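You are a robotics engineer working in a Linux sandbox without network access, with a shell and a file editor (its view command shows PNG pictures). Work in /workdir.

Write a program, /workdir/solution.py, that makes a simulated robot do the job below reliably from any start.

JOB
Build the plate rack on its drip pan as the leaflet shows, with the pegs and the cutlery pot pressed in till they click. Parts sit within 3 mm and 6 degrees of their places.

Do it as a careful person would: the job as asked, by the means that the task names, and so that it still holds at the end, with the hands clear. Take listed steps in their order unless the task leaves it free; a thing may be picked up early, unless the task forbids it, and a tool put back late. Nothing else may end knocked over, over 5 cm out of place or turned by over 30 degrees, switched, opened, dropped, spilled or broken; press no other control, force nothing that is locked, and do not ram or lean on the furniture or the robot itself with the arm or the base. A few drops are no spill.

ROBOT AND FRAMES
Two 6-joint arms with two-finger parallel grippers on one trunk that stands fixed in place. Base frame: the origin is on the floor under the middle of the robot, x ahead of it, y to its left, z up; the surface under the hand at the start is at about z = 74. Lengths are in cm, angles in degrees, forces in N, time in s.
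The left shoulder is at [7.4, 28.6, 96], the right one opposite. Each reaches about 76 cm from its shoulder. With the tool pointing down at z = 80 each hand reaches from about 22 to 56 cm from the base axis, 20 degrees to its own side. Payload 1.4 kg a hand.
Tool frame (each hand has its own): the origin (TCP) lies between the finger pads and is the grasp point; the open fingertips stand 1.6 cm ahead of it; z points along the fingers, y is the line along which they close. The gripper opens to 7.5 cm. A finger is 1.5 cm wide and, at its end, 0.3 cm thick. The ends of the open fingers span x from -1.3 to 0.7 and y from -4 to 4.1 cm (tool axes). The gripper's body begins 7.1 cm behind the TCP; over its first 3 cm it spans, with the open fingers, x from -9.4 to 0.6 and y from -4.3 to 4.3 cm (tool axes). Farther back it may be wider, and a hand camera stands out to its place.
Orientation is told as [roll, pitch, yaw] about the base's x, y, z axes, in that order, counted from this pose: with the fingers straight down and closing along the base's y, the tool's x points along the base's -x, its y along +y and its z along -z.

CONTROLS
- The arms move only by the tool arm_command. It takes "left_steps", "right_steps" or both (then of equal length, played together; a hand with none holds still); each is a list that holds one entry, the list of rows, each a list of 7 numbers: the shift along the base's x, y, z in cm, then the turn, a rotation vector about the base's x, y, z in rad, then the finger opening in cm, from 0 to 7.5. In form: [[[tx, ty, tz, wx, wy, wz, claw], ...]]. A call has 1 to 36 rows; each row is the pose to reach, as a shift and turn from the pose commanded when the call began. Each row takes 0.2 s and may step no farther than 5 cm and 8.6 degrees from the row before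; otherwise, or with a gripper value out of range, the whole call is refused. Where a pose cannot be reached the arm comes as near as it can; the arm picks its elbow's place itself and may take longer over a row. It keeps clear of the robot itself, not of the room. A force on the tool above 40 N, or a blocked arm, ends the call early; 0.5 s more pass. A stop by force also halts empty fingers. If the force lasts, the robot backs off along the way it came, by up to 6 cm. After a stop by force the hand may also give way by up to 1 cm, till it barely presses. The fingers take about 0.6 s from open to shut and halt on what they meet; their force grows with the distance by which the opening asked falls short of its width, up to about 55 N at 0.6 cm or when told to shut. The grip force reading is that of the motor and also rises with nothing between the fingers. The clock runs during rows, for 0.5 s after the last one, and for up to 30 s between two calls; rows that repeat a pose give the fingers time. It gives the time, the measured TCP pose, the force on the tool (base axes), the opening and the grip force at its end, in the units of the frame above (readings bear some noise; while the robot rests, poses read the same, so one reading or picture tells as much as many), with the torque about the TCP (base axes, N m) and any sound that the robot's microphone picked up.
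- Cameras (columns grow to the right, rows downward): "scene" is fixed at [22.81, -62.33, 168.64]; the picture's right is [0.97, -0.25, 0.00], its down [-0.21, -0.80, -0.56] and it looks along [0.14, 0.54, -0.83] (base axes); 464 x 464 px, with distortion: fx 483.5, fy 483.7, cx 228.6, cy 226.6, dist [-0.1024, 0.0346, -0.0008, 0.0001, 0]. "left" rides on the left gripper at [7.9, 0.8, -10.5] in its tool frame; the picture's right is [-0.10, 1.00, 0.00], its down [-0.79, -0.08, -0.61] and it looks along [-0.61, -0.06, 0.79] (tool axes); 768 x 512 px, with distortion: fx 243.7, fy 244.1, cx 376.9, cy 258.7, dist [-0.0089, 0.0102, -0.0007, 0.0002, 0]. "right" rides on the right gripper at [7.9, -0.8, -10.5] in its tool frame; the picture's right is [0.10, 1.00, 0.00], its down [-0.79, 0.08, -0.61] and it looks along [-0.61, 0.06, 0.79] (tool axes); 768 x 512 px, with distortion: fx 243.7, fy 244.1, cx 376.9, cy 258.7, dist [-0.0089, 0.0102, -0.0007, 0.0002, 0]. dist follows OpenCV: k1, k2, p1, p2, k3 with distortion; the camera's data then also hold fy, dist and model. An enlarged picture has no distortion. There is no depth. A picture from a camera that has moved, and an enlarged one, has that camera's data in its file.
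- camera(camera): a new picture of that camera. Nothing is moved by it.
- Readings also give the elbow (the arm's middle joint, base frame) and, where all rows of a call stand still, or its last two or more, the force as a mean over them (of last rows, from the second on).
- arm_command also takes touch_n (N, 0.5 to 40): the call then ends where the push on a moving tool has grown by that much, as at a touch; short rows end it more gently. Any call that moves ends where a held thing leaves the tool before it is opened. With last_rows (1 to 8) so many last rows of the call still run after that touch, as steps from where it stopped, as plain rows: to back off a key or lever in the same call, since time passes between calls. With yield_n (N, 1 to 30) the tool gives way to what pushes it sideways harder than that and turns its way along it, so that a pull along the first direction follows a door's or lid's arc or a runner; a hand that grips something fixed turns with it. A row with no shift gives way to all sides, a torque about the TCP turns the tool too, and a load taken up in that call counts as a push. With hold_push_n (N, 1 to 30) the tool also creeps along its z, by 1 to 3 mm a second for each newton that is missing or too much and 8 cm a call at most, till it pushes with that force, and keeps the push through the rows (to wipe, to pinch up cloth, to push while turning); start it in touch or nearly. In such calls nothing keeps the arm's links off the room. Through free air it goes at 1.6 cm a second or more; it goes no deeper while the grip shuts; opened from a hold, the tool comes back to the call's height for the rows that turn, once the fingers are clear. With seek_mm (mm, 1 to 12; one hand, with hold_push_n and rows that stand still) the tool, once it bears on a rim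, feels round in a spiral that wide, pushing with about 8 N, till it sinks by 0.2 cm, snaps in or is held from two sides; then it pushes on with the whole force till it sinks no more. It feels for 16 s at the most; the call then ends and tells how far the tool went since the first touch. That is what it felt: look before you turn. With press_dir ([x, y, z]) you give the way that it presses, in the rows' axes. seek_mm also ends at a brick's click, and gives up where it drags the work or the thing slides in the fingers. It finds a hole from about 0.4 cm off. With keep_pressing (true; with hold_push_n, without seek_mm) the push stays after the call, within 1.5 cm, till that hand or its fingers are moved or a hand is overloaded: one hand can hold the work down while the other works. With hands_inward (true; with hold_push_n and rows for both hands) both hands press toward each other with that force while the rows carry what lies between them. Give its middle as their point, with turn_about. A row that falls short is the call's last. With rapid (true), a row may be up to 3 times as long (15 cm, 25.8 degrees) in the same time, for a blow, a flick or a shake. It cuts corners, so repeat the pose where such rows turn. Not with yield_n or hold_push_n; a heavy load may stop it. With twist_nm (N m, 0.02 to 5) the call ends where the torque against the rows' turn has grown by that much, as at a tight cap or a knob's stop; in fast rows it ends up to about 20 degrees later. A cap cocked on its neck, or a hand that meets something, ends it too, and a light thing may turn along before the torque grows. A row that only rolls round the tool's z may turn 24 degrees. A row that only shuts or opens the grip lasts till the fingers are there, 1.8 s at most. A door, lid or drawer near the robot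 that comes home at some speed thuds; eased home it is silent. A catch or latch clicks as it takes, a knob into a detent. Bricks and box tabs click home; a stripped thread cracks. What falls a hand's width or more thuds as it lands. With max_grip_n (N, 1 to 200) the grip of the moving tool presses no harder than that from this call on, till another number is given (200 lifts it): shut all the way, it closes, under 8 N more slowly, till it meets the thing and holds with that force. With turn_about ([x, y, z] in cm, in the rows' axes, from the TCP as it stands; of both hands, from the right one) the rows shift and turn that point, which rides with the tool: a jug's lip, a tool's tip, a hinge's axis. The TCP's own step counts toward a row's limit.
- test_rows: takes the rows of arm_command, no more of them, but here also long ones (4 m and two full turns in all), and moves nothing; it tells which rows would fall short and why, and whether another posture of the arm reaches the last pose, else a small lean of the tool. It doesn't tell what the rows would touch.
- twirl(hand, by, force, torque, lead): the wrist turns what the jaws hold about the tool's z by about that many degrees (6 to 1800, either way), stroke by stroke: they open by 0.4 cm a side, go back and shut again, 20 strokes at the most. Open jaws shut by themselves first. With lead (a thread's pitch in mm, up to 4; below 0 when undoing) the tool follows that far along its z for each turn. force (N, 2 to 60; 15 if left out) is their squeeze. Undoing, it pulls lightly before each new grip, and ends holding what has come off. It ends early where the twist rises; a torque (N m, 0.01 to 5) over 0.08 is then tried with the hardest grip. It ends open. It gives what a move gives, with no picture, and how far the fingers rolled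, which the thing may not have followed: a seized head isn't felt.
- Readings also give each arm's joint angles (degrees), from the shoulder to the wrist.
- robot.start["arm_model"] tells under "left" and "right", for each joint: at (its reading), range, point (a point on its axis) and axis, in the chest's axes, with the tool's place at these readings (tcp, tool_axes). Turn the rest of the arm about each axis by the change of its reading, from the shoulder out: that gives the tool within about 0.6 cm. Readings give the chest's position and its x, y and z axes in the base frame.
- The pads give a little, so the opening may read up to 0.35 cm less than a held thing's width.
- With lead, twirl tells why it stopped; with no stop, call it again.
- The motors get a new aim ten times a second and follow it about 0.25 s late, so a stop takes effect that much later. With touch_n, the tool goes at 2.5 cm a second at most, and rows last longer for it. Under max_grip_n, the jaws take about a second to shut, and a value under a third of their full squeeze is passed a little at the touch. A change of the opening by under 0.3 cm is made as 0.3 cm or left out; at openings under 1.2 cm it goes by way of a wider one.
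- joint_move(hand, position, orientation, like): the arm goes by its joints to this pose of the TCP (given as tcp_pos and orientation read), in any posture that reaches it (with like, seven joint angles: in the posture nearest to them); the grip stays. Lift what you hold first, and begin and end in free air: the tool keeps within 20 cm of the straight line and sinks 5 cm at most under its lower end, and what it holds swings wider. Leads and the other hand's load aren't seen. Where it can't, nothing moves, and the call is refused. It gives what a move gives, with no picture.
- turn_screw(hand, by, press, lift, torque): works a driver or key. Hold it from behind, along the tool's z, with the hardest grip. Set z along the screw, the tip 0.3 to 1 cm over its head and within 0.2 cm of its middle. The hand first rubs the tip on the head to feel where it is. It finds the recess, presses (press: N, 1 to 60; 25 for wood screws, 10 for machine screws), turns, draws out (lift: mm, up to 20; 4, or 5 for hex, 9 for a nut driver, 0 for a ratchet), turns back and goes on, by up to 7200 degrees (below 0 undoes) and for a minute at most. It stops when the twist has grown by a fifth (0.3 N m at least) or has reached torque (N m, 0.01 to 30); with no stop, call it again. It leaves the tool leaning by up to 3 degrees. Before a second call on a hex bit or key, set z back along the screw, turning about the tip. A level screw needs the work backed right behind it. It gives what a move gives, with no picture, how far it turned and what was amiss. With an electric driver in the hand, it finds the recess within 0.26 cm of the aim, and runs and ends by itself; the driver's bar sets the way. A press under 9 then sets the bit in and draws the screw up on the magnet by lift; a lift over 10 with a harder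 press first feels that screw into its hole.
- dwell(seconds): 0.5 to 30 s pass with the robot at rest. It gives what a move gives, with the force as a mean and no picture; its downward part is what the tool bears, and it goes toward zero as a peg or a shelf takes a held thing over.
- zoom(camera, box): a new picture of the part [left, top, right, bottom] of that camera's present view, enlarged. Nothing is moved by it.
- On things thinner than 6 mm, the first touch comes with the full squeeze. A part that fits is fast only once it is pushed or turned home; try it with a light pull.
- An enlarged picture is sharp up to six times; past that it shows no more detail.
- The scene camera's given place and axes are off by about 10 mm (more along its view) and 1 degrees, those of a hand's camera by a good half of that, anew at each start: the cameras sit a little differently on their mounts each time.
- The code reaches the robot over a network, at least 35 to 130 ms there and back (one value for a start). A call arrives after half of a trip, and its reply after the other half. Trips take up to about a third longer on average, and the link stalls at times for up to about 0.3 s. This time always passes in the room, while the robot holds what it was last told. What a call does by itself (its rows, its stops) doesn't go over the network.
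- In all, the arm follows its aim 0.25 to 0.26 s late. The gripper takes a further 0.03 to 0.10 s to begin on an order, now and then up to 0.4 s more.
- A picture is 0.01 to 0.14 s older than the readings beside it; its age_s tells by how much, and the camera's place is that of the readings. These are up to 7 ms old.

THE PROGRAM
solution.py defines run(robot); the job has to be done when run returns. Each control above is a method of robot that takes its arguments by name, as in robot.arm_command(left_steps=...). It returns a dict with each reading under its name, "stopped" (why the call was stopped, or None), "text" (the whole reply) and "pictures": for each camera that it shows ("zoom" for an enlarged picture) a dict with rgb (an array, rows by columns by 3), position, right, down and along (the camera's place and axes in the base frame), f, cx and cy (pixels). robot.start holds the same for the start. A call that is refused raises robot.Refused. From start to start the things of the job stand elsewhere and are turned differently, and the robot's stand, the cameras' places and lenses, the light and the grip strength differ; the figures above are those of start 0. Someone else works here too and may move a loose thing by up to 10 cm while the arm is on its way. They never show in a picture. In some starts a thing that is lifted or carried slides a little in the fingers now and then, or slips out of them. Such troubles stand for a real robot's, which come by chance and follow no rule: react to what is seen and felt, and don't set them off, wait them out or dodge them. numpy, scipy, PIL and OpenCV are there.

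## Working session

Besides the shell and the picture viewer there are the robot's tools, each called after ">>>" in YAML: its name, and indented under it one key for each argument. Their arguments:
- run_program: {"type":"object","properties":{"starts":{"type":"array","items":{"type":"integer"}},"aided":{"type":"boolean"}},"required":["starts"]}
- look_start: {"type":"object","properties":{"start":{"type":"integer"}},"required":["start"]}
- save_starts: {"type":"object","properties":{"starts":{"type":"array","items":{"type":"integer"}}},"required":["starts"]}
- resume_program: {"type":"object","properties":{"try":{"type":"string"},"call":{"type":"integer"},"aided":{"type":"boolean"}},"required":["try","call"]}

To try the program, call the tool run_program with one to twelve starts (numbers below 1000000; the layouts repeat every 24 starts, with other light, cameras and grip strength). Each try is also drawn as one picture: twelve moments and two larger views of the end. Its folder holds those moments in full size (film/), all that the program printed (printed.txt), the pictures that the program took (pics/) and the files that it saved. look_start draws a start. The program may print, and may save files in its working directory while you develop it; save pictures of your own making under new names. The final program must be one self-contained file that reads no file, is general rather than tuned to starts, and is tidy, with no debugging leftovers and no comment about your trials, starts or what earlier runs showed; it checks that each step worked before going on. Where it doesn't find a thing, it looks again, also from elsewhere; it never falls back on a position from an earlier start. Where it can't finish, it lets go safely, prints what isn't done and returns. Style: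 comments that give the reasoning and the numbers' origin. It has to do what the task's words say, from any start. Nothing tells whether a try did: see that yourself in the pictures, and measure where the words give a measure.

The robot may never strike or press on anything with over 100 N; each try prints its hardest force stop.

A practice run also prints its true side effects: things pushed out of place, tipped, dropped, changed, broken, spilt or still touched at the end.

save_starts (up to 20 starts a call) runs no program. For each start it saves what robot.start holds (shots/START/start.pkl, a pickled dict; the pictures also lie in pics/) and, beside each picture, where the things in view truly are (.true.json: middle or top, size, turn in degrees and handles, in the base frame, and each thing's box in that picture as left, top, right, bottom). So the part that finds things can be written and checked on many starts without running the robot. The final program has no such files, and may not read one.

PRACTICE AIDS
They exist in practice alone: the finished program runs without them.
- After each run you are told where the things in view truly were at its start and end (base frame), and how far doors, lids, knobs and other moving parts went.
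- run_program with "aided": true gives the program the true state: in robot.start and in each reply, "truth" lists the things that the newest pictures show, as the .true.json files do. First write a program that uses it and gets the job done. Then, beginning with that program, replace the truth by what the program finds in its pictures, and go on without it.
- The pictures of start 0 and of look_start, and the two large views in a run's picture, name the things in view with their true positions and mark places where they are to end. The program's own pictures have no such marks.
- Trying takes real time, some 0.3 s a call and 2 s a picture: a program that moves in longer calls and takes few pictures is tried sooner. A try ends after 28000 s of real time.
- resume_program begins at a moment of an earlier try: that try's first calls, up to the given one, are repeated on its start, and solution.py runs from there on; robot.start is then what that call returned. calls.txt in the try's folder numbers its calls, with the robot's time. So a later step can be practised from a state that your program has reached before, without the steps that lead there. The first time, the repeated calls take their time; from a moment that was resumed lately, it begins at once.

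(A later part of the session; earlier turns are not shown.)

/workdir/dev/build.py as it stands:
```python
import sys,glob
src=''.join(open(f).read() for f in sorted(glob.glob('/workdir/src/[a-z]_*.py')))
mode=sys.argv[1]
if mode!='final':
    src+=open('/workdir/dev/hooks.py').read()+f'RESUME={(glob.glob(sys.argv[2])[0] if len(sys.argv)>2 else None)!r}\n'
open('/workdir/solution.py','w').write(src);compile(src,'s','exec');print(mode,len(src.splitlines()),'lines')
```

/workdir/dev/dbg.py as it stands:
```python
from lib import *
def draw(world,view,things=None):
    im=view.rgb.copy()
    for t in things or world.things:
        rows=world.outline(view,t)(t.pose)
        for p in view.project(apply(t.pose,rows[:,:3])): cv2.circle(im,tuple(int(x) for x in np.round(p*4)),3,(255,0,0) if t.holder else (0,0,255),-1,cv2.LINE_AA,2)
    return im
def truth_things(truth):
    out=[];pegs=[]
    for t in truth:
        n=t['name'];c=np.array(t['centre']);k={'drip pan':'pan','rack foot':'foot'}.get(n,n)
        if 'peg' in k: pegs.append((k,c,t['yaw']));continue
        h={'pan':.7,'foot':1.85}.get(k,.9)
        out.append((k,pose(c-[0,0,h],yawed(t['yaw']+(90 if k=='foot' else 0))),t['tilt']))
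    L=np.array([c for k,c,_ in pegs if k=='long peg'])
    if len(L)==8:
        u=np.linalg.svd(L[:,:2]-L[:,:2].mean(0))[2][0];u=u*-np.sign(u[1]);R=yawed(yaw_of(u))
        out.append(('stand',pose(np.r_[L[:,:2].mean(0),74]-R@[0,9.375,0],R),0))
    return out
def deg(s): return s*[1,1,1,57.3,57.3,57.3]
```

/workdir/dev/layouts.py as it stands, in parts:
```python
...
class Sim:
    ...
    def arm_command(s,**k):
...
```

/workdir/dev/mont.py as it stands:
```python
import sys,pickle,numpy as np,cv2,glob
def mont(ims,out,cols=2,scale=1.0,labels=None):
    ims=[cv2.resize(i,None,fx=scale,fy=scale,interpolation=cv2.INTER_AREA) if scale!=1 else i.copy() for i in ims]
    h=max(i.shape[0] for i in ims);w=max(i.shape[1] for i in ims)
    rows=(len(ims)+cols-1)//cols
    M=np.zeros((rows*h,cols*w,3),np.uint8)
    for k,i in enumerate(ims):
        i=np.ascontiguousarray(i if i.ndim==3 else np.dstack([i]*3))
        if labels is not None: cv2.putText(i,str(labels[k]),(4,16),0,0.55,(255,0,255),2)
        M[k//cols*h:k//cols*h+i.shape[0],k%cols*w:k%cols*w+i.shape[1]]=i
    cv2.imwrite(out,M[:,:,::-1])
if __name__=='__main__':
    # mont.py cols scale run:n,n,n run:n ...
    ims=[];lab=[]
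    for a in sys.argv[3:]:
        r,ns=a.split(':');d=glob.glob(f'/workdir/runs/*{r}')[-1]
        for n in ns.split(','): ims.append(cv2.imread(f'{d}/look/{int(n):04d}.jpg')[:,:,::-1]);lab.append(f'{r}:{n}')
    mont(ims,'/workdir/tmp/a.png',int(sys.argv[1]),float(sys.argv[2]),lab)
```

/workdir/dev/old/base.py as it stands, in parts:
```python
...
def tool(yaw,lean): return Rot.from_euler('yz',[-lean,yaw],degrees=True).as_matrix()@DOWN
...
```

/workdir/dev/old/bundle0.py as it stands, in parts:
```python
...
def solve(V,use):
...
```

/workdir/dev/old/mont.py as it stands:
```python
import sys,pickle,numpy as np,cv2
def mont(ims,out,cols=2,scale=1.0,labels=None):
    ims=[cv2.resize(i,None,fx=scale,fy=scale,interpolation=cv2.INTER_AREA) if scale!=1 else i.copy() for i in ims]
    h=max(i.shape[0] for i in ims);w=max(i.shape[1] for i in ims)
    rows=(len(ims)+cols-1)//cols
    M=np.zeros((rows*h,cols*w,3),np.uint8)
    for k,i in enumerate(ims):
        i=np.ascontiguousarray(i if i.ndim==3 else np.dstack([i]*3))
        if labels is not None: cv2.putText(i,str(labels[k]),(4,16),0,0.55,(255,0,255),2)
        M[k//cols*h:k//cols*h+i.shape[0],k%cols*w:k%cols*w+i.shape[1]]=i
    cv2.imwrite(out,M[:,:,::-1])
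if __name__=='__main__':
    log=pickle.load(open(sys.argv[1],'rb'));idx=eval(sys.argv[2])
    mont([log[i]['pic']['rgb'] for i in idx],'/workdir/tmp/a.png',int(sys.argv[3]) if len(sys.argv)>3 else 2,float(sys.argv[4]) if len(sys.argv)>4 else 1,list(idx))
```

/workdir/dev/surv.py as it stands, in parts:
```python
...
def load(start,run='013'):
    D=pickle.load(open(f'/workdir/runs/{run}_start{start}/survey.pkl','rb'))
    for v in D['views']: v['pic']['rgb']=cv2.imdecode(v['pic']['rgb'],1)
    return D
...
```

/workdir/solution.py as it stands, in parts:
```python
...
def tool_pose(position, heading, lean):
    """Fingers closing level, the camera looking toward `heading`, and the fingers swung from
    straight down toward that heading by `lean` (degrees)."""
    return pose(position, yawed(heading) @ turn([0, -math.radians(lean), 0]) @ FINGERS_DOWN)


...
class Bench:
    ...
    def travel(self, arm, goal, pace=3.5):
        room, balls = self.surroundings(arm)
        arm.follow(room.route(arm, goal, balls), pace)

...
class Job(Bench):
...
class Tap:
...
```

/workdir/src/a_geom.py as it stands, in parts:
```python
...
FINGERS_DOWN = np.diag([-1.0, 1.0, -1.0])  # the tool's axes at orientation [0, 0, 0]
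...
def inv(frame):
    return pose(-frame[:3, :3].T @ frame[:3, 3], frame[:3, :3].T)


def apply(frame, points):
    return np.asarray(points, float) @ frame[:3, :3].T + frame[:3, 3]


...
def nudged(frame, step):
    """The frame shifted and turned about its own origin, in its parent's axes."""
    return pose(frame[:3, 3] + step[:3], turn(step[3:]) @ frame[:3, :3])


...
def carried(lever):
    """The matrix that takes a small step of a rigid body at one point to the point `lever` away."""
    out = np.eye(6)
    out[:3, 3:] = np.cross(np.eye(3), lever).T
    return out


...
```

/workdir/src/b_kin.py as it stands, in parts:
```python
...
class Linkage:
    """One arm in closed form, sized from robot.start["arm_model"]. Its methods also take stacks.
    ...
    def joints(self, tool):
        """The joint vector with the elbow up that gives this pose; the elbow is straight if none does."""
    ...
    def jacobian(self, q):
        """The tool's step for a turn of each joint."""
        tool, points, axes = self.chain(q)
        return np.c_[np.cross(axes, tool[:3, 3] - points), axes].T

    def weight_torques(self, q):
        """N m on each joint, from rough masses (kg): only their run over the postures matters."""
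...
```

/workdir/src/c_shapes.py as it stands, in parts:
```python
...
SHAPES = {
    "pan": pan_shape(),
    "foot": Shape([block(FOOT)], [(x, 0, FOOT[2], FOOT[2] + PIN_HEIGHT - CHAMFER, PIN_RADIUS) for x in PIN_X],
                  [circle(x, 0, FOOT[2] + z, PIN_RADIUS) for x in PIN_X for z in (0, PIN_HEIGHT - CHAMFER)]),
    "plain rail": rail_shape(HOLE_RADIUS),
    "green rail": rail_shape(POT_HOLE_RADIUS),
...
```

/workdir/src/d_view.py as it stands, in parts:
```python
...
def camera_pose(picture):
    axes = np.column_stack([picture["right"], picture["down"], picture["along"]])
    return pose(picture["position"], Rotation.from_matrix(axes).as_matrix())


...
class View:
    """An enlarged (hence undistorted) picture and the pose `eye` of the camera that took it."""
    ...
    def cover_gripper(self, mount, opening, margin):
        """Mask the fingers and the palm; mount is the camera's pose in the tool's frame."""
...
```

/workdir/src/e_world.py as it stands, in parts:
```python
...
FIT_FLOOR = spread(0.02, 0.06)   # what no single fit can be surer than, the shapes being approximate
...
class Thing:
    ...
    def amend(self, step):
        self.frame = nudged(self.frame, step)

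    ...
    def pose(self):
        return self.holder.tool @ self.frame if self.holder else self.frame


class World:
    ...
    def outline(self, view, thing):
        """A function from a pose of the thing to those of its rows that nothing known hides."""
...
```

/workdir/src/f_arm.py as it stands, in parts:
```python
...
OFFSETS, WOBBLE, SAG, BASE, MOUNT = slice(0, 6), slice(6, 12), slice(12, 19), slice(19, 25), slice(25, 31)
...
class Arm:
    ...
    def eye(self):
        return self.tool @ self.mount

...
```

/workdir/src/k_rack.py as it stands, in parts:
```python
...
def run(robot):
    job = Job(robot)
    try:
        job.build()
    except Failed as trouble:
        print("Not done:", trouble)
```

```bash
cd /workdir && grep -E "\[(357|382|384|399|401|405|409|413)\] look" runs/014_start2/log.txt;  python dev/mont.py 2 1 014_start2:399,401,405,423
```

```text
  [357] look l pa+75/75:0.18 st+75/65:0.05 pl+89/93:0.03 pl+81/77:0.02 fo+82/82:0.02 lo*+78/66:0.10
  [382] look l pa+81/81:0.03 pl+88/91:0.09 pl+85/80:0.05 lo*+88/84:0.04
  [384] look l pa-16/16:0.33 pl+86/86:0.12 pl+87/84:0.04 lo*+89/89:0.15
  [399] look r pa+72/72:0.14 gr+79/76:0.08 pl+68/77:0.04 pl+61/58:0.02 fo+62/62:0.10 lo*+77/65:0.01
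  [401] look r pa+74/74:0.19 pl-51/8:0.23 pl-44/4:0.14 fo-24/24:0.03 lo*+72/57:0.01
  [405] look r pa+77/77:0.29 pl+82/80:0.05 pl+67/69:0.05 fo+77/77:0.05 lo*+71/55:0.02
  [409] look r pa+77/77:0.07 pl+83/81:0.03 pl+68/75:0.02 fo+80/80:0.03 lo*+74/60:0.02
  [413] look r pa+74/74:0.30 pl-49/10:0.18 pl-45/11:0.08 fo-26/26:0.03 lo*+71/53:0.01
```

View /workdir/tmp/a.png

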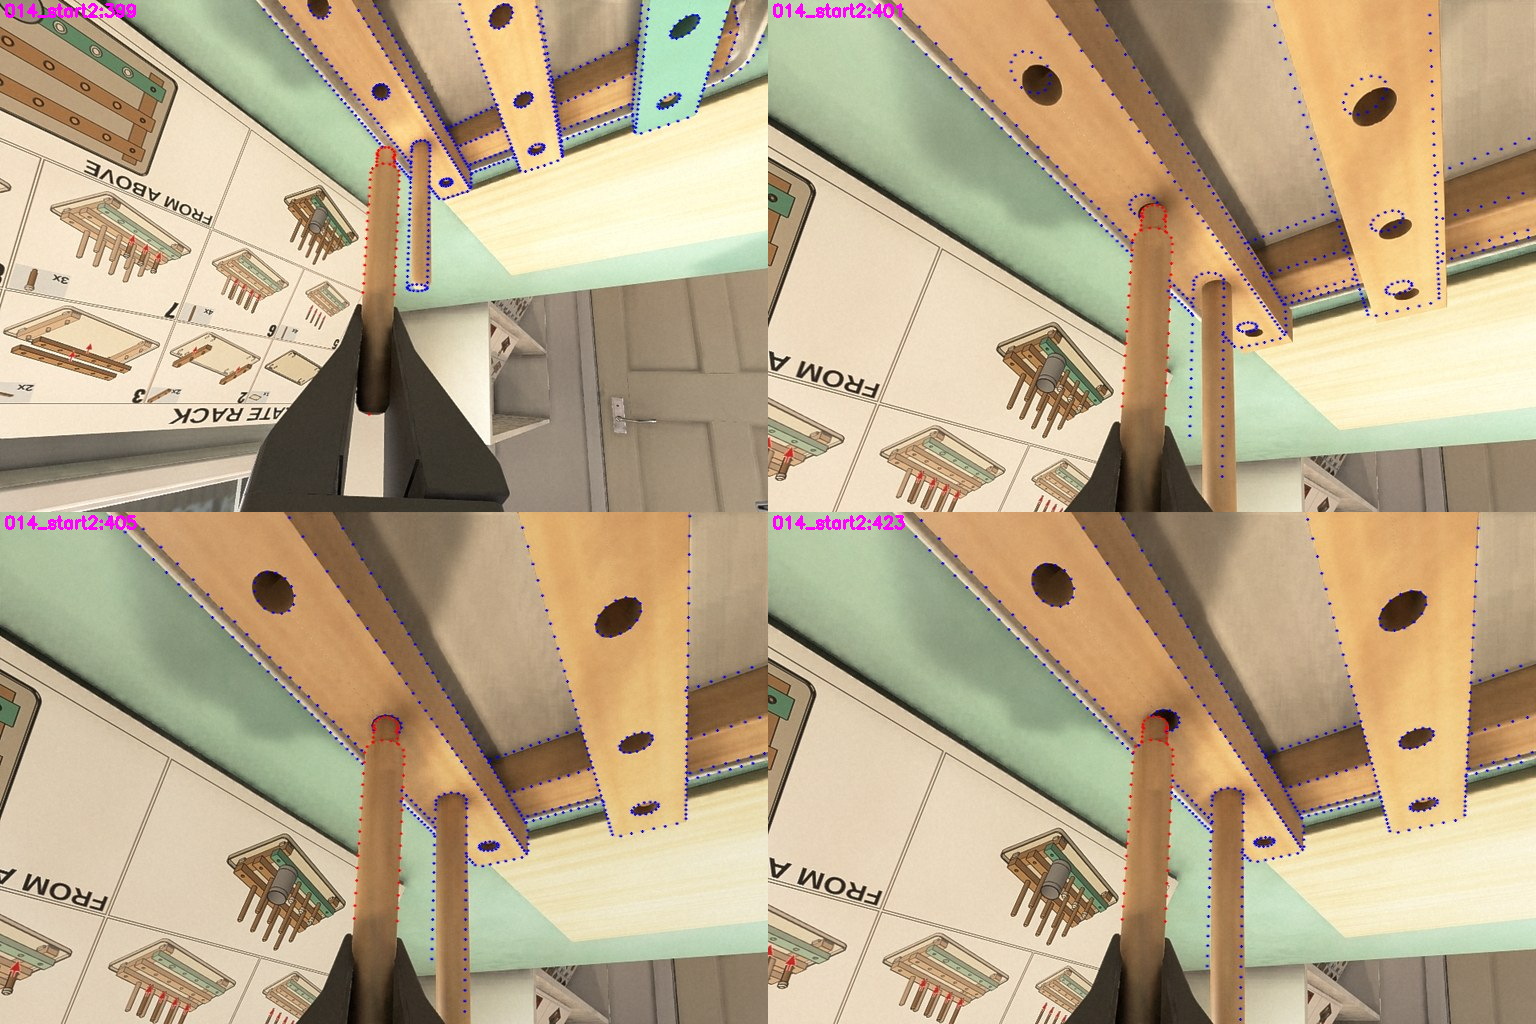

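```bash
cd /workdir && cat > dev/lib.py <<'EOF'
import glob,sys,pickle,time,json,io,os
sys.path.insert(0,'/workdir/dev')
from mont import mont
for _f in sorted(glob.glob('/workdir/src/[a-z]_*.py')):
    exec(compile(open(_f).read(),_f,'exec'),globals())
np.set_printoptions(precision=2,suppress=True,linewidth=190)
def loads(b, robot=None):
    class U(pickle.Unpickler):
        def persistent_load(s, p): return {'tap': lambda: robot, 'view': lambda: None, 'class': lambda: globals()[p[1]], 'shape': lambda: SHAPES[p[1]]}[p[0]]()
    return U(io.BytesIO(b)).load()
def rundir(r): return sorted(glob.glob(f'/workdir/runs/*{r}'))[-1]
def shot(r,n):
    D=pickle.load(open(f'{rundir(r)}/look/{n:04d}.pkl','rb'));D['pic']['rgb']=cv2.imdecode(D['pic']['rgb'],1);return D
EOF
cat > dev/calls.py <<'EOF'
from dbg import *
ST=pickle.load(open('/workdir/shots/1/start.pkl','rb'))
LK={s:Linkage(ST['arm_model'][s],np.array([0,0,96.])) for s in('left','right')}
def rp(r,s): return pose(r[s+'_tcp_pos'],Rotation.from_euler('xyz',r[s+'_orientation'],degrees=True).as_matrix()@FINGERS_DOWN)
def trace(run):
    start=pickle.load(open(f'/workdir/shots/{int(run.split("start")[1])%24}/start.pkl','rb'))
    C=pickle.load(open(rundir(run)+'/calls.pkl','rb'));aim={s:rp(start,s) for s in LK};out=[]
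    for n,(name,k,r) in enumerate(C,1):
        if name!='arm_command': continue
        s='left' if 'left_steps' in k else 'right';rows=k[s+'_steps'][0];aim[s]=nudged(aim[s],np.array(rows[-1][:6]))
        if r['stopped']: aim[s]=rp(r,s)
        q=LK[s].joints(rp(r,s));F=np.r_[r.get(s+'_mean force') or r[s+'_ft_force'],np.array(r[s+'_torque'])*100]
        out.append(dict(n=n,s=s,q=q,qc=LK[s].joints(aim[s]),F=F,tau=LK[s].jacobian(q).T@F/100,rows=len(rows),r=r,step=np.array(rows[-1][:6])))
    return out
if __name__=='__main__':
    T=trace(sys.argv[1]);a,b=map(int,sys.argv[2:4]);D=np.degrees
    for p,t in zip(T,T[1:]):
        if a<=t['n']<=b and p['s']==t['s']:
            f=lambda v:' '.join(f'{x:5.2f}' for x in v)
            print(t['n'],t['rows'],'dcmd',f(D(t['qc']-p['qc'])),'| dq',f(D(t['q']-p['q'])),'| lag',f(D(t['qc']-t['q'])))
    t=[t for t in T if t['n']>=a][0];print(D(t['q']),LK[t['s']].weight_torques(t['q']))
EOF
python dev/calls.py 014_start2 400 446; python dev/calls.py 014_start4 288 312
```

```text
400 7 dcmd  0.20 11.28 -7.85 -3.11  0.00 -0.34 | dq  0.33 10.66 -6.17 -3.56 -0.07 -0.29 | lag -0.07  1.03 -1.98  0.88  0.20 -0.43
402 3 dcmd -0.22  0.47 -0.62 -0.32 -0.10 -0.06 | dq -0.21  1.40 -3.04  0.95  0.06 -0.14 | lag -0.07  0.09  0.44 -0.39  0.04 -0.35
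403 3 dcmd -0.00 -0.94  2.41 -1.27 -0.15  0.11 | dq -0.08 -0.45  2.12 -1.27  0.04 -0.06 | lag  0.00 -0.40  0.72 -0.39 -0.15 -0.18
404 3 dcmd  0.07 -0.52  0.32 -0.00 -0.19  0.19 | dq  0.12 -0.44  0.64 -0.41 -0.11  0.02 | lag -0.04 -0.48  0.40  0.01 -0.24 -0.00
406 3 dcmd -0.02 -0.62  0.29 -0.07  0.15 -0.02 | dq -0.02 -1.12  1.26 -0.24  0.02 -0.01 | lag -0.04  0.01 -0.56  0.18 -0.11 -0.01
407 3 dcmd -0.00  0.51 -0.96  0.17  0.12  0.02 | dq -0.04  0.27 -1.17  0.20  0.04 -0.01 | lag -0.00  0.25 -0.35  0.15 -0.03  0.02
408 3 dcmd  0.03  0.24  0.24 -0.03  0.06  0.04 | dq  0.05  0.28  0.19 -0.07 -0.05  0.03 | lag -0.02  0.21 -0.30  0.19  0.08  0.03
410 3 dcmd -0.01 -0.33  0.78 -0.57  0.21 -0.12 | dq  0.01  0.03 -0.05  0.02 -0.01  0.01 | lag -0.04 -0.15  0.53 -0.40  0.30 -0.10
411 3 dcmd -0.02 -0.34  0.81 -0.57  0.21 -0.12 | dq -0.01 -0.10  0.79 -0.28  0.23 -0.16 | lag -0.05 -0.39  0.55 -0.70  0.27 -0.05
412 3 dcmd -0.02 -0.24  0.03 -0.30 -0.04  0.05 | dq -0.11 -0.18  0.30 -0.52  0.22  0.00 | lag  0.05 -0.46  0.28 -0.47  0.02  0.00
414 3 dcmd -0.08 -0.20  0.11 -0.14 -0.52  0.05 | dq  0.08 -0.33  0.20 -0.30 -0.55  0.07 | lag -0.11 -0.33  0.19 -0.32  0.05 -0.02
415 3 dcmd -0.15  0.12 -0.08  0.16  0.05 -0.01 | dq -0.15 -0.23  0.67 -0.43  0.04 -0.04 | lag -0.11  0.02 -0.56  0.28  0.06  0.01
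417 3 dcmd -0.06  0.12 -0.13  0.09 -0.07 -0.06 | dq -0.18 -0.15  0.32 -0.06  0.15 -0.06 | lag  0.01  0.30 -1.02  0.43 -0.17  0.01
418 3 dcmd  0.14  0.28 -0.47  0.16 -0.19  0.01 | dq  0.13  0.13 -0.20 -0.05 -0.19  0.10 | lag  0.01  0.44 -1.29  0.64 -0.17 -0.08
419 3 dcmd  0.01  0.11  0.26 -0.33  0.01 -0.05 | dq  0.01  0.04  0.01 -0.24  0.07 -0.06 | lag  0.01  0.51 -1.03  0.55 -0.23 -0.06
420 3 dcmd  0.01  0.09  0.24 -0.17 -0.02 -0.01 | dq -0.04  0.26 -0.01 -0.05  0.06  0.04 | lag  0.07  0.34 -0.78  0.44 -0.31 -0.11
421 3 dcmd  0.04 -0.03  0.53 -0.45 -0.05 -0.03 | dq  0.01 -0.17  0.44 -0.36  0.06 -0.06 | lag  0.10  0.48 -0.69  0.35 -0.42 -0.07
422 3 dcmd  0.04  0.08  0.29 -0.27 -0.08  0.02 | dq  0.13  0.31 -0.48  0.27 -0.12  0.02 | lag  0.01  0.25  0.09 -0.18 -0.38 -0.07
424 4 dcmd -0.07  0.14 -5.13  5.08  0.04  0.04 | dq -0.17  0.06 -4.64  4.48  0.05 -0.05 | lag  0.10  0.32 -0.40  0.42 -0.39  0.01
426 3 dcmd  0.20 -1.32  5.79 -4.83  0.27 -0.09 | dq  0.25 -0.92  5.65 -4.32 -0.05  0.03 | lag  0.06 -0.07 -0.26 -0.09 -0.07 -0.11
428 3 dcmd -0.09 -0.31  0.59 -0.95  0.24 -0.10 | dq -0.06 -0.15  0.32 -0.95  0.21 -0.17 | lag  0.03 -0.23  0.01 -0.09 -0.04 -0.04
429 3 dcmd -0.03 -0.16  0.27  0.01  0.03  0.08 | dq -0.13 -0.36  0.76 -0.10  0.11 -0.03 | lag  0.13 -0.03 -0.48  0.02 -0.12  0.07
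430 3 dcmd  0.10  0.21 -0.50  0.12 -0.08  0.12 | dq  0.14  0.10 -1.03  0.12 -0.10  0.05 | lag  0.09  0.08  0.05  0.01 -0.10  0.13
432 4 dcmd -0.08  0.07  0.85 -0.23 -0.08  0.01 | dq -0.04 -0.02  1.45 -0.82  0.11 -0.05 | lag  0.05  0.17 -0.55  0.60 -0.29  0.20
433 3 dcmd -0.03  0.08 -0.61  0.59 -0.18  0.08 | dq -0.08 -0.01 -0.42  0.31 -0.15  0.16 | lag  0.10  0.26 -0.74  0.87 -0.31  0.11
434 3 dcmd  0.05  0.09 -0.19  0.27 -0.02 -0.08 | dq  0.14  0.18 -0.74  0.76 -0.07 -0.05 | lag  0.01  0.17 -0.19  0.37 -0.26  0.08
436 3 dcmd  0.13 -0.27  0.71 -0.75  0.20 -0.05 | dq  0.09 -0.08  0.60 -0.12  0.09 -0.02 | lag  0.05 -0.02 -0.07 -0.26 -0.16  0.05
437 3 dcmd  0.02 -0.18  0.10 -0.62  0.10 -0.03 | dq  0.09 -0.18  0.70 -1.13 -0.18  0.01 | lag -0.02 -0.01 -0.68  0.25  0.12  0.01
438 3 dcmd -0.09  0.02 -0.62  0.52  0.26 -0.03 | dq  0.01 -0.05 -1.05  0.40 -0.08  0.02 | lag -0.11  0.06 -0.25  0.38  0.46 -0.04
440 3 dcmd  0.01 -0.07  0.56  0.06  0.39 -0.09 | dq -0.14  0.13  0.13  0.47  0.91 -0.05 | lag  0.04 -0.14  0.18 -0.03 -0.05 -0.08
441 3 dcmd  0.13 -0.19  0.43 -0.41 -0.53 -0.03 | dq  0.17 -0.08  0.67 -0.30 -0.36  0.04 | lag  0.00 -0.25 -0.06 -0.13 -0.22 -0.15
442 3 dcmd -0.06 -0.09 -0.25 -0.10 -0.18 -0.06 | dq -0.04 -0.09 -0.36 -0.05 -0.32 -0.16 | lag -0.02 -0.25  0.04 -0.18 -0.09 -0.06
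444 3 dcmd  0.00 -0.21  0.40 -0.33  0.12  0.03 | dq -0.03 -0.03  0.15 -0.11  0.12 -0.02 | lag  0.02 -0.43  0.30 -0.40 -0.10 -0.00
445 3 dcmd  0.01 -0.16  0.25 -0.22 -0.01  0.07 | dq  0.08 -0.39  0.78 -0.40 -0.15  0.06 | lag -0.05 -0.20 -0.23 -0.22  0.04  0.01
446 3 dcmd -0.08  0.24 -0.53  0.18  0.13  0.02 | dq -0.18 -0.13 -0.01 -0.36  0.20  0.03 | lag  0.05  0.17 -0.75  0.32 -0.02  0.00
[42.5  58.86 46.56 32.19  5.65 -1.26] [ 0.   14.09  6.33  1.01 -0.04 -0.  ]
288 6 dcmd -0.26  2.20  9.18 -11.94 -0.06 -0.30 | dq -0.45  1.66 10.04 -12.60 -0.08 -0.22 | lag -0.02  0.34 -0.44  0.09  0.05 -0.25
290 3 dcmd  0.13  0.55 -0.15  0.02 -0.07 -0.02 | dq  0.17  0.62 -0.25  0.13 -0.05 -0.12 | lag -0.07  0.27 -0.34 -0.02  0.04 -0.15
292 3 dcmd  0.02 -0.27  0.47 -0.50  0.09  0.06 | dq  0.02  0.13 -0.34  0.11 -0.01  0.02 | lag -0.07 -0.13  0.46 -0.63  0.14 -0.11
293 3 dcmd  0.01 -0.39  0.80 -0.63  0.10  0.05 | dq -0.03 -0.12  0.92 -0.70  0.21 -0.03 | lag -0.03 -0.40  0.34 -0.56  0.03 -0.03
294 3 dcmd  0.04 -0.27 -0.12  0.05 -0.11  0.08 | dq -0.02 -0.15 -0.12 -0.23  0.02 -0.02 | lag  0.04 -0.52  0.34 -0.28 -0.10  0.07
296 3 dcmd  0.08 -0.35  0.34 -0.05 -0.12  0.08 | dq  0.01 -0.29  0.05  0.04 -0.00  0.01 | lag  0.11 -0.58  0.64 -0.37 -0.22  0.13
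297 3 dcmd  0.07 -0.05  0.30 -0.11 -0.12  0.07 | dq  0.05 -0.18  0.27  0.01 -0.02  0.04 | lag  0.14 -0.45  0.66 -0.48 -0.32  0.16
298 3 dcmd  0.03  0.13  0.02 -0.13 -0.10  0.03 | dq -0.01 -0.03  0.23 -0.10  0.00 -0.01 | lag  0.18 -0.29  0.45 -0.50 -0.42  0.20
300 3 dcmd  0.05 -0.00  0.06 -0.25 -0.09  0.05 | dq  0.33 -0.21  0.45 -0.44 -0.34  0.30 | lag -0.10 -0.09  0.06 -0.31 -0.17 -0.05
301 3 dcmd -0.28  0.22 -0.39  0.17  0.25 -0.24 | dq -0.18 -0.05  0.06 -0.01  0.03 -0.07 | lag -0.21  0.19 -0.38 -0.13  0.04 -0.22
302 3 dcmd -0.10  0.28 -0.45  0.16  0.21 -0.17 | dq -0.11  0.37 -0.89  0.02  0.01 -0.01 | lag -0.20  0.09  0.06  0.01  0.25 -0.39
304 3 dcmd -0.11 -0.09  0.59 -0.00  0.16 -0.10 | dq -0.16 -0.02  0.42  0.20  0.15 -0.33 | lag -0.15  0.02  0.23 -0.19  0.25 -0.16
305 3 dcmd  0.06 -0.07  0.17 -0.22  0.02  0.24 | dq  0.01 -0.02  0.05 -0.03 -0.00  0.01 | lag -0.10 -0.03  0.35 -0.38  0.28  0.07
306 3 dcmd  0.06 -0.05  0.12 -0.20  0.02  0.23 | dq -0.04  0.04  0.24 -0.28  0.22 -0.04 | lag  0.00 -0.11  0.23 -0.30  0.08  0.33
307 3 dcmd  0.07  0.16  0.30 -0.54 -0.11  0.16 | dq  0.12 -0.01  0.30 -0.49 -0.05  0.11 | lag -0.04  0.05  0.23 -0.35  0.01  0.38
308 3 dcmd  0.00  0.21  0.20 -0.38 -0.08  0.09 | dq -0.06  0.53 -0.19  0.06 -0.11  0.22 | lag  0.02 -0.27  0.62 -0.79  0.04  0.26
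309 3 dcmd  0.00  0.16  0.28 -0.44  0.00  0.00 | dq  0.01  0.02  0.34 -0.56  0.04 -0.08 | lag  0.00 -0.12  0.56 -0.67  0.00  0.34
310 3 dcmd  0.00  0.17  0.27 -0.44  0.00  0.00 | dq -0.05 -0.08  0.30 -0.32 -0.02  0.04 | lag  0.06  0.12  0.53 -0.79  0.02  0.30
311 3 dcmd  0.00  0.17  0.27 -0.44  0.00  0.00 | dq  0.08  0.11  0.31 -0.42 -0.03  0.07 | lag -0.02  0.18  0.49 -0.81  0.05  0.23
312 3 dcmd  0.00  0.17  0.26 -0.44  0.00  0.00 | dq  0.08  0.35  0.08 -0.33  0.01 -0.02 | lag -0.10  0.01  0.67 -0.92  0.05  0.24
[-7.93 29.52 91.37 33.89 -0.56 -0.93] [ 0.   10.17  5.7   0.62  0.01  0.  ]
```

```bash
cd /workdir && cat > tmp/t1.py <<'EOF'
import sys; sys.path.insert(0,'/workdir/dev')
from calls import *
run=sys.argv[1];T={t['n']:t for t in trace(run)};D=np.degrees
for f in sorted(glob.glob(rundir(run)+'/look/*.pkl')):
    n=int(f[-8:-4])
    if int(sys.argv[2])<=n<=int(sys.argv[3]) and n-1 in T:
        S=pickle.load(open(f,'rb'));job=loads(S['post']);arm=job.arms[S['side']=='right'];t=T[n-1]
        rail=[x for x in job.world.things if x.kind=='plain rail'][0]
        print(n,'age',S['pic'].get('age_s'),'moved',D(arm.q-t['q']),'wob',D(arm.errors[WOBBLE]),'lag',D(t['qc']-arm.q),rail.last_fit and round(rail.last_fit.marks,2))
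print(S['pic'].keys())
EOF
python tmp/t1.py 014_start2 395 470; python - <<'EOF'
import pickle
C=pickle.load(open('/workdir/runs/014_start2/calls.pkl','rb'))
for n in (402,403,405,406): print(C[n-1][2]['text'][:900]);print(C[n-1][2].get('t'))
EOF
```

```text
397 age 0.024 moved [ 0.12  0.03  0.09 -0.03 -0.09  0.15] wob [-0.06  0.06 -0.02 -0.07 -0.12  0.07] lag [-0.17 -0.45 -0.03  0.15  0.38 -0.3 ] None
399 age 0.037 moved [-0.02  0.26 -0.28  0.11 -0.02  0.06] wob [-0.06 -0.02  0.    0.11 -0.15  0.13] lag [ 0.08  0.15 -0.02  0.31  0.15 -0.44] 0.77
401 age 0.034 moved [-0.02  0.21 -0.32  0.2   0.06  0.05] wob [ 0.01 -0.05 -0.02  0.04  0.02  0.12] lag [-0.05  0.82 -1.66  0.68  0.14 -0.49] 0.08
405 age 0.049 moved [-0.03  0.    0.1  -0.08  0.07  0.04] wob [-0.03  0.08  0.04  0.03 -0.12  0.14] lag [-0.01 -0.49  0.3   0.1  -0.31 -0.04] 0.8
409 age 0.027 moved [-0.02  0.27 -0.35  0.14  0.04  0.07] wob [-0.04  0.03  0.02  0.04 -0.13  0.1 ] lag [-0.   -0.06  0.05  0.05  0.03 -0.04] 0.81
413 age 0.042 moved [-0.01  0.19 -0.22  0.09 -0.04  0.11] wob [ 0.1  -0.    0.01  0.07  0.16  0.09] lag [ 0.06 -0.65  0.5  -0.57  0.06 -0.11] 0.1
416 age 0.043 moved [-0.03  0.33 -0.54  0.32  0.06  0.08] wob [ 0.14 -0.02 -0.    0.06  0.24  0.09] lag [-0.08 -0.3  -0.02 -0.05  0.   -0.07] 0.08
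423 age 0.039 moved [-0.04  0.26 -0.39  0.21  0.01  0.06] wob [-0.11 -0.    0.03  0.05 -0.15  0.13] lag [ 0.05 -0.01  0.48 -0.4  -0.39 -0.14] 0.8
425 age 0.037 moved [-0.02  0.16 -0.25  0.2   0.    0.1 ] wob [-0.04  0.04  0.02  0.07 -0.09  0.11] lag [ 0.13  0.16 -0.15  0.22 -0.39 -0.09] 0.79
427 age 0.055 moved [-0.02  0.04  0.1  -0.12 -0.04  0.1 ] wob [-0.01  0.   -0.01  0.03 -0.    0.11] lag [ 0.07 -0.11 -0.36  0.03 -0.03 -0.21] 0.02
431 age 0.04 moved [-0.03  0.18 -0.15  0.06  0.03  0.04] wob [ 0.03 -0.06 -0.04 -0.    0.09  0.11] lag [ 0.12 -0.1   0.2  -0.05 -0.13  0.09] 0.03
435 age 0.049 moved [-0.01  0.21 -0.23  0.09  0.01  0.09] wob [-0.16  0.03  0.01  0.06 -0.09  0.08] lag [ 0.02 -0.04  0.05  0.28 -0.28 -0.01] 0.79
439 age 0.04 moved [-0.03  0.28 -0.33  0.13  0.04  0.07] wob [-0.21  0.09  0.01  0.   -0.13  0.08] lag [-0.08 -0.22  0.08  0.26  0.42 -0.11] 0.79
443 age 0.049 moved [-0.02  0.17 -0.24  0.14  0.03  0.07] wob [-0.18  0.12  0.02  0.01 -0.09  0.12] lag [ 0.01 -0.43  0.28 -0.32 -0.12 -0.13] 0.79
449 age 0.054 moved [-0.02  0.23 -0.3   0.13  0.01  0.05] wob [ 0.08 -0.08 -0.06 -0.01  0.24  0.07] lag [ 0.12  0.34 -0.47  0.1  -0.14 -0.02] 0.76
451 age 0.026 moved [ 0.02  0.23 -0.32  0.17 -0.07  0.13] wob [ 0.1  -0.13 -0.1  -0.01  0.31  0.13] lag [ 0.05  0.51 -1.16  1.16 -0.13  0.  ] 0.0
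453 age 0.044 moved [-0.05  0.2  -0.27  0.13  0.04  0.05] wob [ 0.14 -0.06 -0.03  0.06  0.31  0.05] lag [ 0.04 -0.27  0.22 -0.28 -0.21 -0.1 ] 0.08
457 age 0.026 moved [-0.03  0.15 -0.11  0.01  0.02  0.08] wob [ 0.11 -0.04 -0.02  0.02  0.24  0.05] lag [ 0.09  0.08 -0.71  0.33  0.01 -0.24] 0.08
461 age 0.051 moved [-0.01  0.2  -0.25  0.13  0.01  0.11] wob [ 0.09 -0.04 -0.02 -0.    0.19  0.06] lag [ 0.07 -0.1  -0.1   0.07 -0.03 -0.25] 0.07
465 age 0.044 moved [-0.05  0.09 -0.06  0.06  0.1   0.01] wob [ 0.07 -0.03 -0.01 -0.01  0.15  0.08] lag [ 0.06 -0.23 -0.   -0.34  0.03 -0.1 ] 0.03
469 age 0.049 moved [-0.03  0.14 -0.15  0.06 -0.01  0.09] wob [ 0.05 -0.06 -0.05 -0.06  0.12  0.08] lag [ 0.05 -0.04  0.14  0.16  0.01  0.09] 0.03
dict_keys(['position', 'right', 'down', 'along', 'f', 'cx', 'cy', 'age_s', 'rgb'])
t: 480.9
left_tcp_pos: [22.41, 51.51, 98.9]
left_orientation: [-1.5, -8.3, 58.2]
left_ft_force: [0.1, 0.2, 1.1]
left_torque: [0.03, 0.0, -0.01]
left_grip_width: 3.25
left_gripper_force: 0.0
left_joint angles: [-53.9, 1.5, 0.0, 100.3, 69.9, 89.2, 4.3]
left_elbow: [7.6, 32.2, 122.38]
right_tcp_pos: [51.78, 13.73, 88.58]
right_orientation: [4.4, -43.2, 44.2]
right_ft_force: [-1.3, -1.5, 1.0]
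right_torque: [-0.01, 0.0, -0.03]
right_grip_width: 1.16
right_gripper_force: 54.8
right_joint angles: [42.3, 60.3, 0.0, 43.5, 33.1, 84.3, -1.4]
right_elbow: [24.41, -13.2, 109.1]
right joints allow a turn about the tool's z of: [120.0, -110.0]
chest position: [0.01, -0.01, 95.99]
chest axes: [[1.0, 0.0, 0.0], [0.0, 1.0, 0.0], [0.0, 0.0, 1.0]]
480.9
t: 482.0
left_tcp_pos: [22.41, 51.51, 98.9]
left_orientation: [-1.5, -8.3, 58.2]
left_ft_force: [0.8, 0.7, -1.1]
left_torque: [0.03, 0.0, 0.03]
left_grip_width: 3.25
left_gripper_force: 0.0
left_joint angles: [-53.9, 1.5, 0.0, 100.3, 69.9, 89.2, 4.3]
left_elbow: [7.6, 32.2, 122.38]
right_tcp_pos: [51.64, 13.5, 87.93]
right_orientation: [4.4, -42.8, 44.2]
right_ft_force: [4.6, 4.5, 1.3]
right_torque: [-0.01, 0.04, -0.05]
right_grip_width: 1.16
right_gripper_force: 55.4
right_joint angles: [42.2, 59.7, 0.0, 45.8, 31.7, 84.2, -1.5]
right_elbow: [24.4, -13.31, 109.3]
right joints allow a turn about the tool's z of: [120.0, -110.0]
chest position: [0.01, -0.01, 95.99]
chest axes: [[1.0, 0.0, 0.0], [0.0, 1.0, 0.0], [0.0, 0.0, 1.0]]
482.0
1.78 times; it has an f, cx and cy of its own
None
t: 484.7
left_tcp_pos: [22.41, 51.51, 98.9]
left_orientation: [-1.5, -8.3, 58.2]
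left_ft_force: [0.4, 0.5, 0.7]
left_torque: [0.0, 0.02, 0.04]
left_grip_width: 3.25
left_gripper_force: 0.0
left_joint angles: [-53.9, 1.4, 0.0, 100.3, 69.9, 89.2, 4.3]
left_elbow: [7.6, 32.2, 122.38]
right_tcp_pos: [51.39, 13.38, 88.46]
right_orientation: [4.3, -43.1, 44.3]
right_ft_force: [4.1, 3.8, 0.4]
right_torque: [0.02, 0.01, 0.03]
right_grip_width: 1.16
right_gripper_force: 55.1
right_joint angles: [42.3, 58.1, 0.0, 47.8, 31.1, 84.3, -1.5]
right_elbow: [24.11, -13.59, 109.89]
right joints allow a turn about the tool's z of: [120.0, -120.0]
chest position: [0.01, -0.01, 95.99]
chest axes: [[1.0, 0.0, 0.0], [0.0, 1.0, 0.0], [0.0, 0.0, 1.0]]
484.7
```

```bash
cd /workdir && cat > tmp/t2.py <<'EOF'
import sys; sys.path.insert(0,'/workdir/dev')
from calls import *
run=sys.argv[1];T={t['n']:t for t in trace(run)};D=np.degrees
ref=shot(run,int(sys.argv[2]));job=loads(ref['post']);arm=job.arms[ref['side']=='right'];w=job.world
things=[t for t in w.things if t is job.pan or t in job.pan.riders]
for f in sorted(glob.glob(rundir(run)+'/look/*.pkl')):
    n=int(f[-8:-4])
    if not(int(sys.argv[3])<=n<=int(sys.argv[4])) or n-1 not in T: continue
    S=shot(run,n)
    if S['side']!=arm.side: continue
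    arm.q=arm.linkage.joints(camera_pose(S['pic'])@inv(arm.given_mount));arm.amend(0)
    v=View(S['pic'],arm.eye);v.arm=arm;v.cover_gripper(arm.mount,arm.width,.2)
    F0=arm.eye.copy()
    rows=[]
    for t in things:
        r=w.outline(v,t)(t.pose);M=inv(F0)@t.pose;r=r.copy();r[:,:3]=apply(M,r[:,:3]);r[:,3:6]=r[:,3:6]@M[:3,:3].T;r[:,6:9]=r[:,6:9]@M[:3,:3].T;rows.append(r)
    rows=np.vstack(rows);J=carried(F0[:3,3]-arm.tool[:3,3])@arm.linkage.jacobian(arm.true_q)
    globals()['EDGE_WORTH']=200;import lib;lib.EDGE_WORTH=200
    fit=v.fit(lambda f:rows,F0,J@np.diag(np.radians([.4,.2,.2,.6,.8,.8])**2)@J.T+FIT_FLOOR)
    dq=-np.linalg.solve(J,fit.step);t=T[n-1]
    print(n,f'{fit.support:.2f} {fit.marks:.2f}','dq',D(dq),'q',D(arm.q[[0,4,5]]),'tau',t['tau'][[0,3,4,5]])
EOF
python tmp/t2.py 014_start2 405 399 560
```

```text
399 0.65 0.67 dq [-0.01 -0.06 -0.15  0.15 -0.06 -0.  ] q [42.15  5.69 -0.91] tau [ 0.07 -0.66  0.05  0.03]
401 0.68 0.71 dq [-0.17 -0.1  -0.02  0.1  -0.12  0.06] q [42.48  5.71 -1.21] tau [0.28 1.3  0.08 0.07]
405 0.68 0.73 dq [ 0.04 -0.02  0.07 -0.08 -0.09  0.04] q [42.3   5.72 -1.41] tau [0.16 0.89 0.09 0.07]
409 0.69 0.74 dq [ 0.02 -0.15  0.11 -0.05 -0.12  0.01] q [42.3   5.7  -1.37] tau [ 0.15 -0.18  0.03  0.05]
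413 0.69 0.72 dq [ 0.12  0.02  0.06 -0.03 -0.19  0.01] q [42.2   6.06 -1.48] tau [ 0.38 -0.13  0.04 -0.01]
416 0.69 0.73 dq [ 0.15  0.01  0.    0.01 -0.09  0.  ] q [42.12  5.65 -1.48] tau [ 0.28 -1.1   0.04 -0.  ]
423 0.69 0.74 dq [-0.03 -0.17  0.07 -0.01 -0.09  0.06] q [42.17  5.63 -1.53] tau [-0.02  1.22  0.05 -0.01]
425 0.67 0.68 dq [ 0.09  0.   -0.18  0.17 -0.13  0.04] q [42.01  5.67 -1.54] tau [-0.05  1.22  0.03  0.03]
427 0.69 0.72 dq [-0.13  0.05 -0.05  0.04 -0.11  0.04] q [42.27  5.58 -1.51] tau [-0.48 -1.78 -0.21 -0.09]
431 0.69 0.74 dq [-0.05 -0.05 -0.03 -0.02 -0.12  0.03] q [42.21  5.87 -1.72] tau [ 0.04 -0.44  0.01 -0.01]
435 0.69 0.72 dq [-0.09 -0.13  0.02  0.01 -0.06  0.01] q [42.25  5.74 -1.6 ] tau [ 0.09 -0.09  0.02 -0.  ]
439 0.69 0.73 dq [-0.17 -0.07  0.04 -0.03 -0.08  0.01] q [42.41  5.61 -1.6 ] tau [-0.61  0.55 -0.17 -0.01]
443 0.69 0.71 dq [-0.14  0.03 -0.05  0.05 -0.03  0.06] q [42.41  5.83 -1.77] tau [-0.36 -1.09 -0.1  -0.04]
449 0.69 0.72 dq [-0.01 -0.03 -0.13  0.11 -0.06  0.02] q [42.3   5.96 -1.72] tau [-0.24 -0.29 -0.09 -0.  ]
451 0.66 0.62 dq [-0.13  0.05 -0.3   0.28  0.05  0.  ] q [42.31  5.98 -1.72] tau [-0.11  1.12 -0.03  0.03]
453 0.70 0.68 dq [ 0.11 -0.04 -0.06  0.16 -0.02  0.01] q [42.16  5.52 -1.62] tau [-0.31 -0.59 -0.07 -0.06]
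457 0.70 0.71 dq [ 0.09 -0.02 -0.07  0.12 -0.11  0.04] q [42.06  5.59 -1.66] tau [0.16 0.5  0.04 0.04]
461 0.70 0.71 dq [ 0.01  0.01 -0.14  0.17 -0.06  0.04] q [42.12  5.71 -1.75] tau [-0.09  0.37 -0.03 -0.04]
465 0.70 0.72 dq [ 0.01  0.06 -0.17  0.14 -0.1   0.07] q [42.12  5.8  -1.95] tau [0.09 0.62 0.03 0.03]
469 0.70 0.71 dq [-0.08 -0.03 -0.14  0.1  -0.04  0.03] q [42.19  5.75 -1.9 ] tau [-0.1   1.03 -0.04 -0.01]
476 0.68 0.69 dq [-0.17 -0.25  0.11  0.    0.02  0.  ] q [42.28  5.6  -1.58] tau [-0.4  -0.31 -0.05 -0.01]
478 0.68 0.67 dq [-0.17 -0.02 -0.01  0.09  0.02  0.02] q [42.26  5.61 -1.59] tau [-0.01  0.58  0.01 -0.02]
480 0.67 0.65 dq [-0.02  0.01  0.02  0.08 -0.05  0.03] q [42.12  5.78 -1.6 ] tau [-0.12 -0.99 -0.08  0.01]
484 0.68 0.68 dq [ 0.07 -0.07  0.02  0.08 -0.02  0.09] q [41.94  6.   -1.86] tau [0.58 0.68 0.14 0.07]
488 0.68 0.69 dq [ 0.04 -0.05  0.04  0.11 -0.06  0.06] q [42.    5.74 -1.85] tau [-0.05 -0.2  -0.02  0.04]
492 0.67 0.69 dq [ 0.02 -0.05  0.07  0.07 -0.1   0.04] q [42.03  5.94 -1.93] tau [ 0.12 -1.5   0.   -0.01]
496 0.69 0.69 dq [-0.13 -0.14  0.08  0.03 -0.06  0.04] q [42.17  6.02 -1.91] tau [0.25 0.56 0.11 0.01]
503 0.67 0.68 dq [-0.06 -0.15  0.05  0.08 -0.13  0.02] q [42.15  5.87 -1.91] tau [-0.14 -1.16 -0.02 -0.02]
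505 0.69 0.67 dq [-0.04  0.03 -0.04  0.08 -0.07  0.05] q [42.07  5.92 -1.95] tau [-0.77  0.88 -0.21 -0.04]
507 0.68 0.67 dq [-0.03 -0.1   0.05  0.06 -0.02  0.06] q [42.05  5.96 -1.91] tau [ 0.12  0.51  0.02 -0.02]
511 0.66 0.66 dq [-0.22 -0.02  0.11 -0.03  0.02  0.05] q [42.42  5.62 -1.53] tau [-0.71  0.19 -0.19 -0.06]
515 0.66 0.66 dq [-0.19 -0.11  0.14 -0.02 -0.03  0.04] q [42.41  5.93 -1.58] tau [-0.12 -1.07 -0.04  0.01]
518 0.68 0.68 dq [-0.18 -0.15  0.12 -0.01  0.    0.04] q [42.59  5.91 -1.8 ] tau [-0.7  -0.39 -0.17 -0.04]
522 0.68 0.68 dq [-0.07 -0.18  0.29 -0.1  -0.11  0.03] q [42.5   6.12 -1.9 ] tau [-0.03 -1.25 -0.07 -0.06]
530 0.66 0.60 dq [-0.07 -0.29  0.18 -0.09  0.2   0.09] q [42.42  6.1  -1.64] tau [-0.13  0.19  0.04  0.05]
532 0.68 0.65 dq [ 0.07 -0.14  0.26 -0.09  0.01  0.03] q [42.32  6.14 -1.66] tau [-0.08  0.81  0.   -0.02]
534 0.66 0.56 dq [ 0.03 -0.01  0.15 -0.06  0.27  0.14] q [42.25  6.12 -1.69] tau [ 0.05 -0.94 -0.02  0.02]
538 0.68 0.63 dq [ 0.05 -0.16  0.17 -0.07  0.13  0.13] q [41.93  6.48 -2.4 ] tau [ 0.31  1.03  0.09 -0.  ]
542 0.65 0.61 dq [ 0.04 -0.03  0.12 -0.03  0.02  0.06] q [41.9   6.52 -2.34] tau [ 0.21 -0.61  0.    0.  ]
546 0.68 0.62 dq [ 0.06 -0.14  0.19 -0.11  0.09  0.08] q [41.78  6.93 -2.3 ] tau [0.41 1.1  0.1  0.01]
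550 0.66 0.63 dq [-0.02 -0.09  0.15 -0.06  0.06  0.07] q [41.9   6.68 -1.95] tau [-0.06 -0.48 -0.02  0.01]
558 0.67 0.62 dq [-0.02 -0.15  0.18 -0.06 -0.02  0.09] q [41.92  6.49 -2.21] tau [-0.27 -0.64 -0.06 -0.  ]
560 0.66 0.62 dq [ 0.03 -0.06  0.23 -0.11 -0.02  0.04] q [41.86  6.48 -2.19] tau [0.31 0.02 0.07 0.03]
```

```bash
cd /workdir && cat > dev/exp_step.py <<'EOF'
def run(robot):
    tap=Tap(robot);job=Job(tap);out=[]
    arm=job.arms[0];sd=int(os.getcwd().split('start')[1])
    T={1:tool_pose([42,25,96],-5,25),2:tool_pose([58,0,92],-30,42),4:tool_pose([42,25,96],-5,25)}[sd]
    job.travel(arm,T)
    def rec(tag,r):
        out.append((tag,r['t'],np.array(r['left_tcp_pos']),np.array(r['left_orientation']),np.array(r['left_joint angles']),r.get('left_mean force') or r['left_ft_force'],r['left_torque']))
    def go(step,rows=1,tag=''):
        s=np.r_[step,0,0,0][:6];r=tap.arm_command(left_steps=[[[*map(float,s),7.5]]*rows]);rec((tag,tuple(step),rows),r)
    def dw(s=.5): rec(('dwell',),tap.dwell(seconds=s))
    dw();dw();dw();dw(2)
    if sd!=4:
        for ax in range(3):
            e=np.eye(3)[ax]
            for k in range(8): go(.05*e,1,'fine')
            dw()
            for k in range(10): go(-.05*e,1,'fine')
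            dw()
            for sg in (1,-1,1,-1):
                go(.5*sg*e,1,'big');dw();dw()
    else:
        for k in range(5): go([0,0,0],1,'zero')
        for k in range(3): go([0,0,0],8,'zero')
        for k in range(5):
            go([0,0,1],1,'up');go([0,0,-1],1,'down');dw();dw()
        for k in range(4):
            go([0,0,1],5,'up');go([0,0,-1],5,'down');dw()
        for k in range(4):
            go([1,1,0],1,'out');r=tap.arm_command(left_steps=[[[-p,-p,0,0,0,0,7.5] for p in (.3,.6,.8,.9,.95,1,1,1)]]);rec(('slow',(-1,-1,0),8),r);dw()
    pickle.dump(out,open('out.pkl','wb'))
EOF
python dev/build.py dev && cat dev/exp_step.py >> solution.py
```

```text
dev 1864 lines
```

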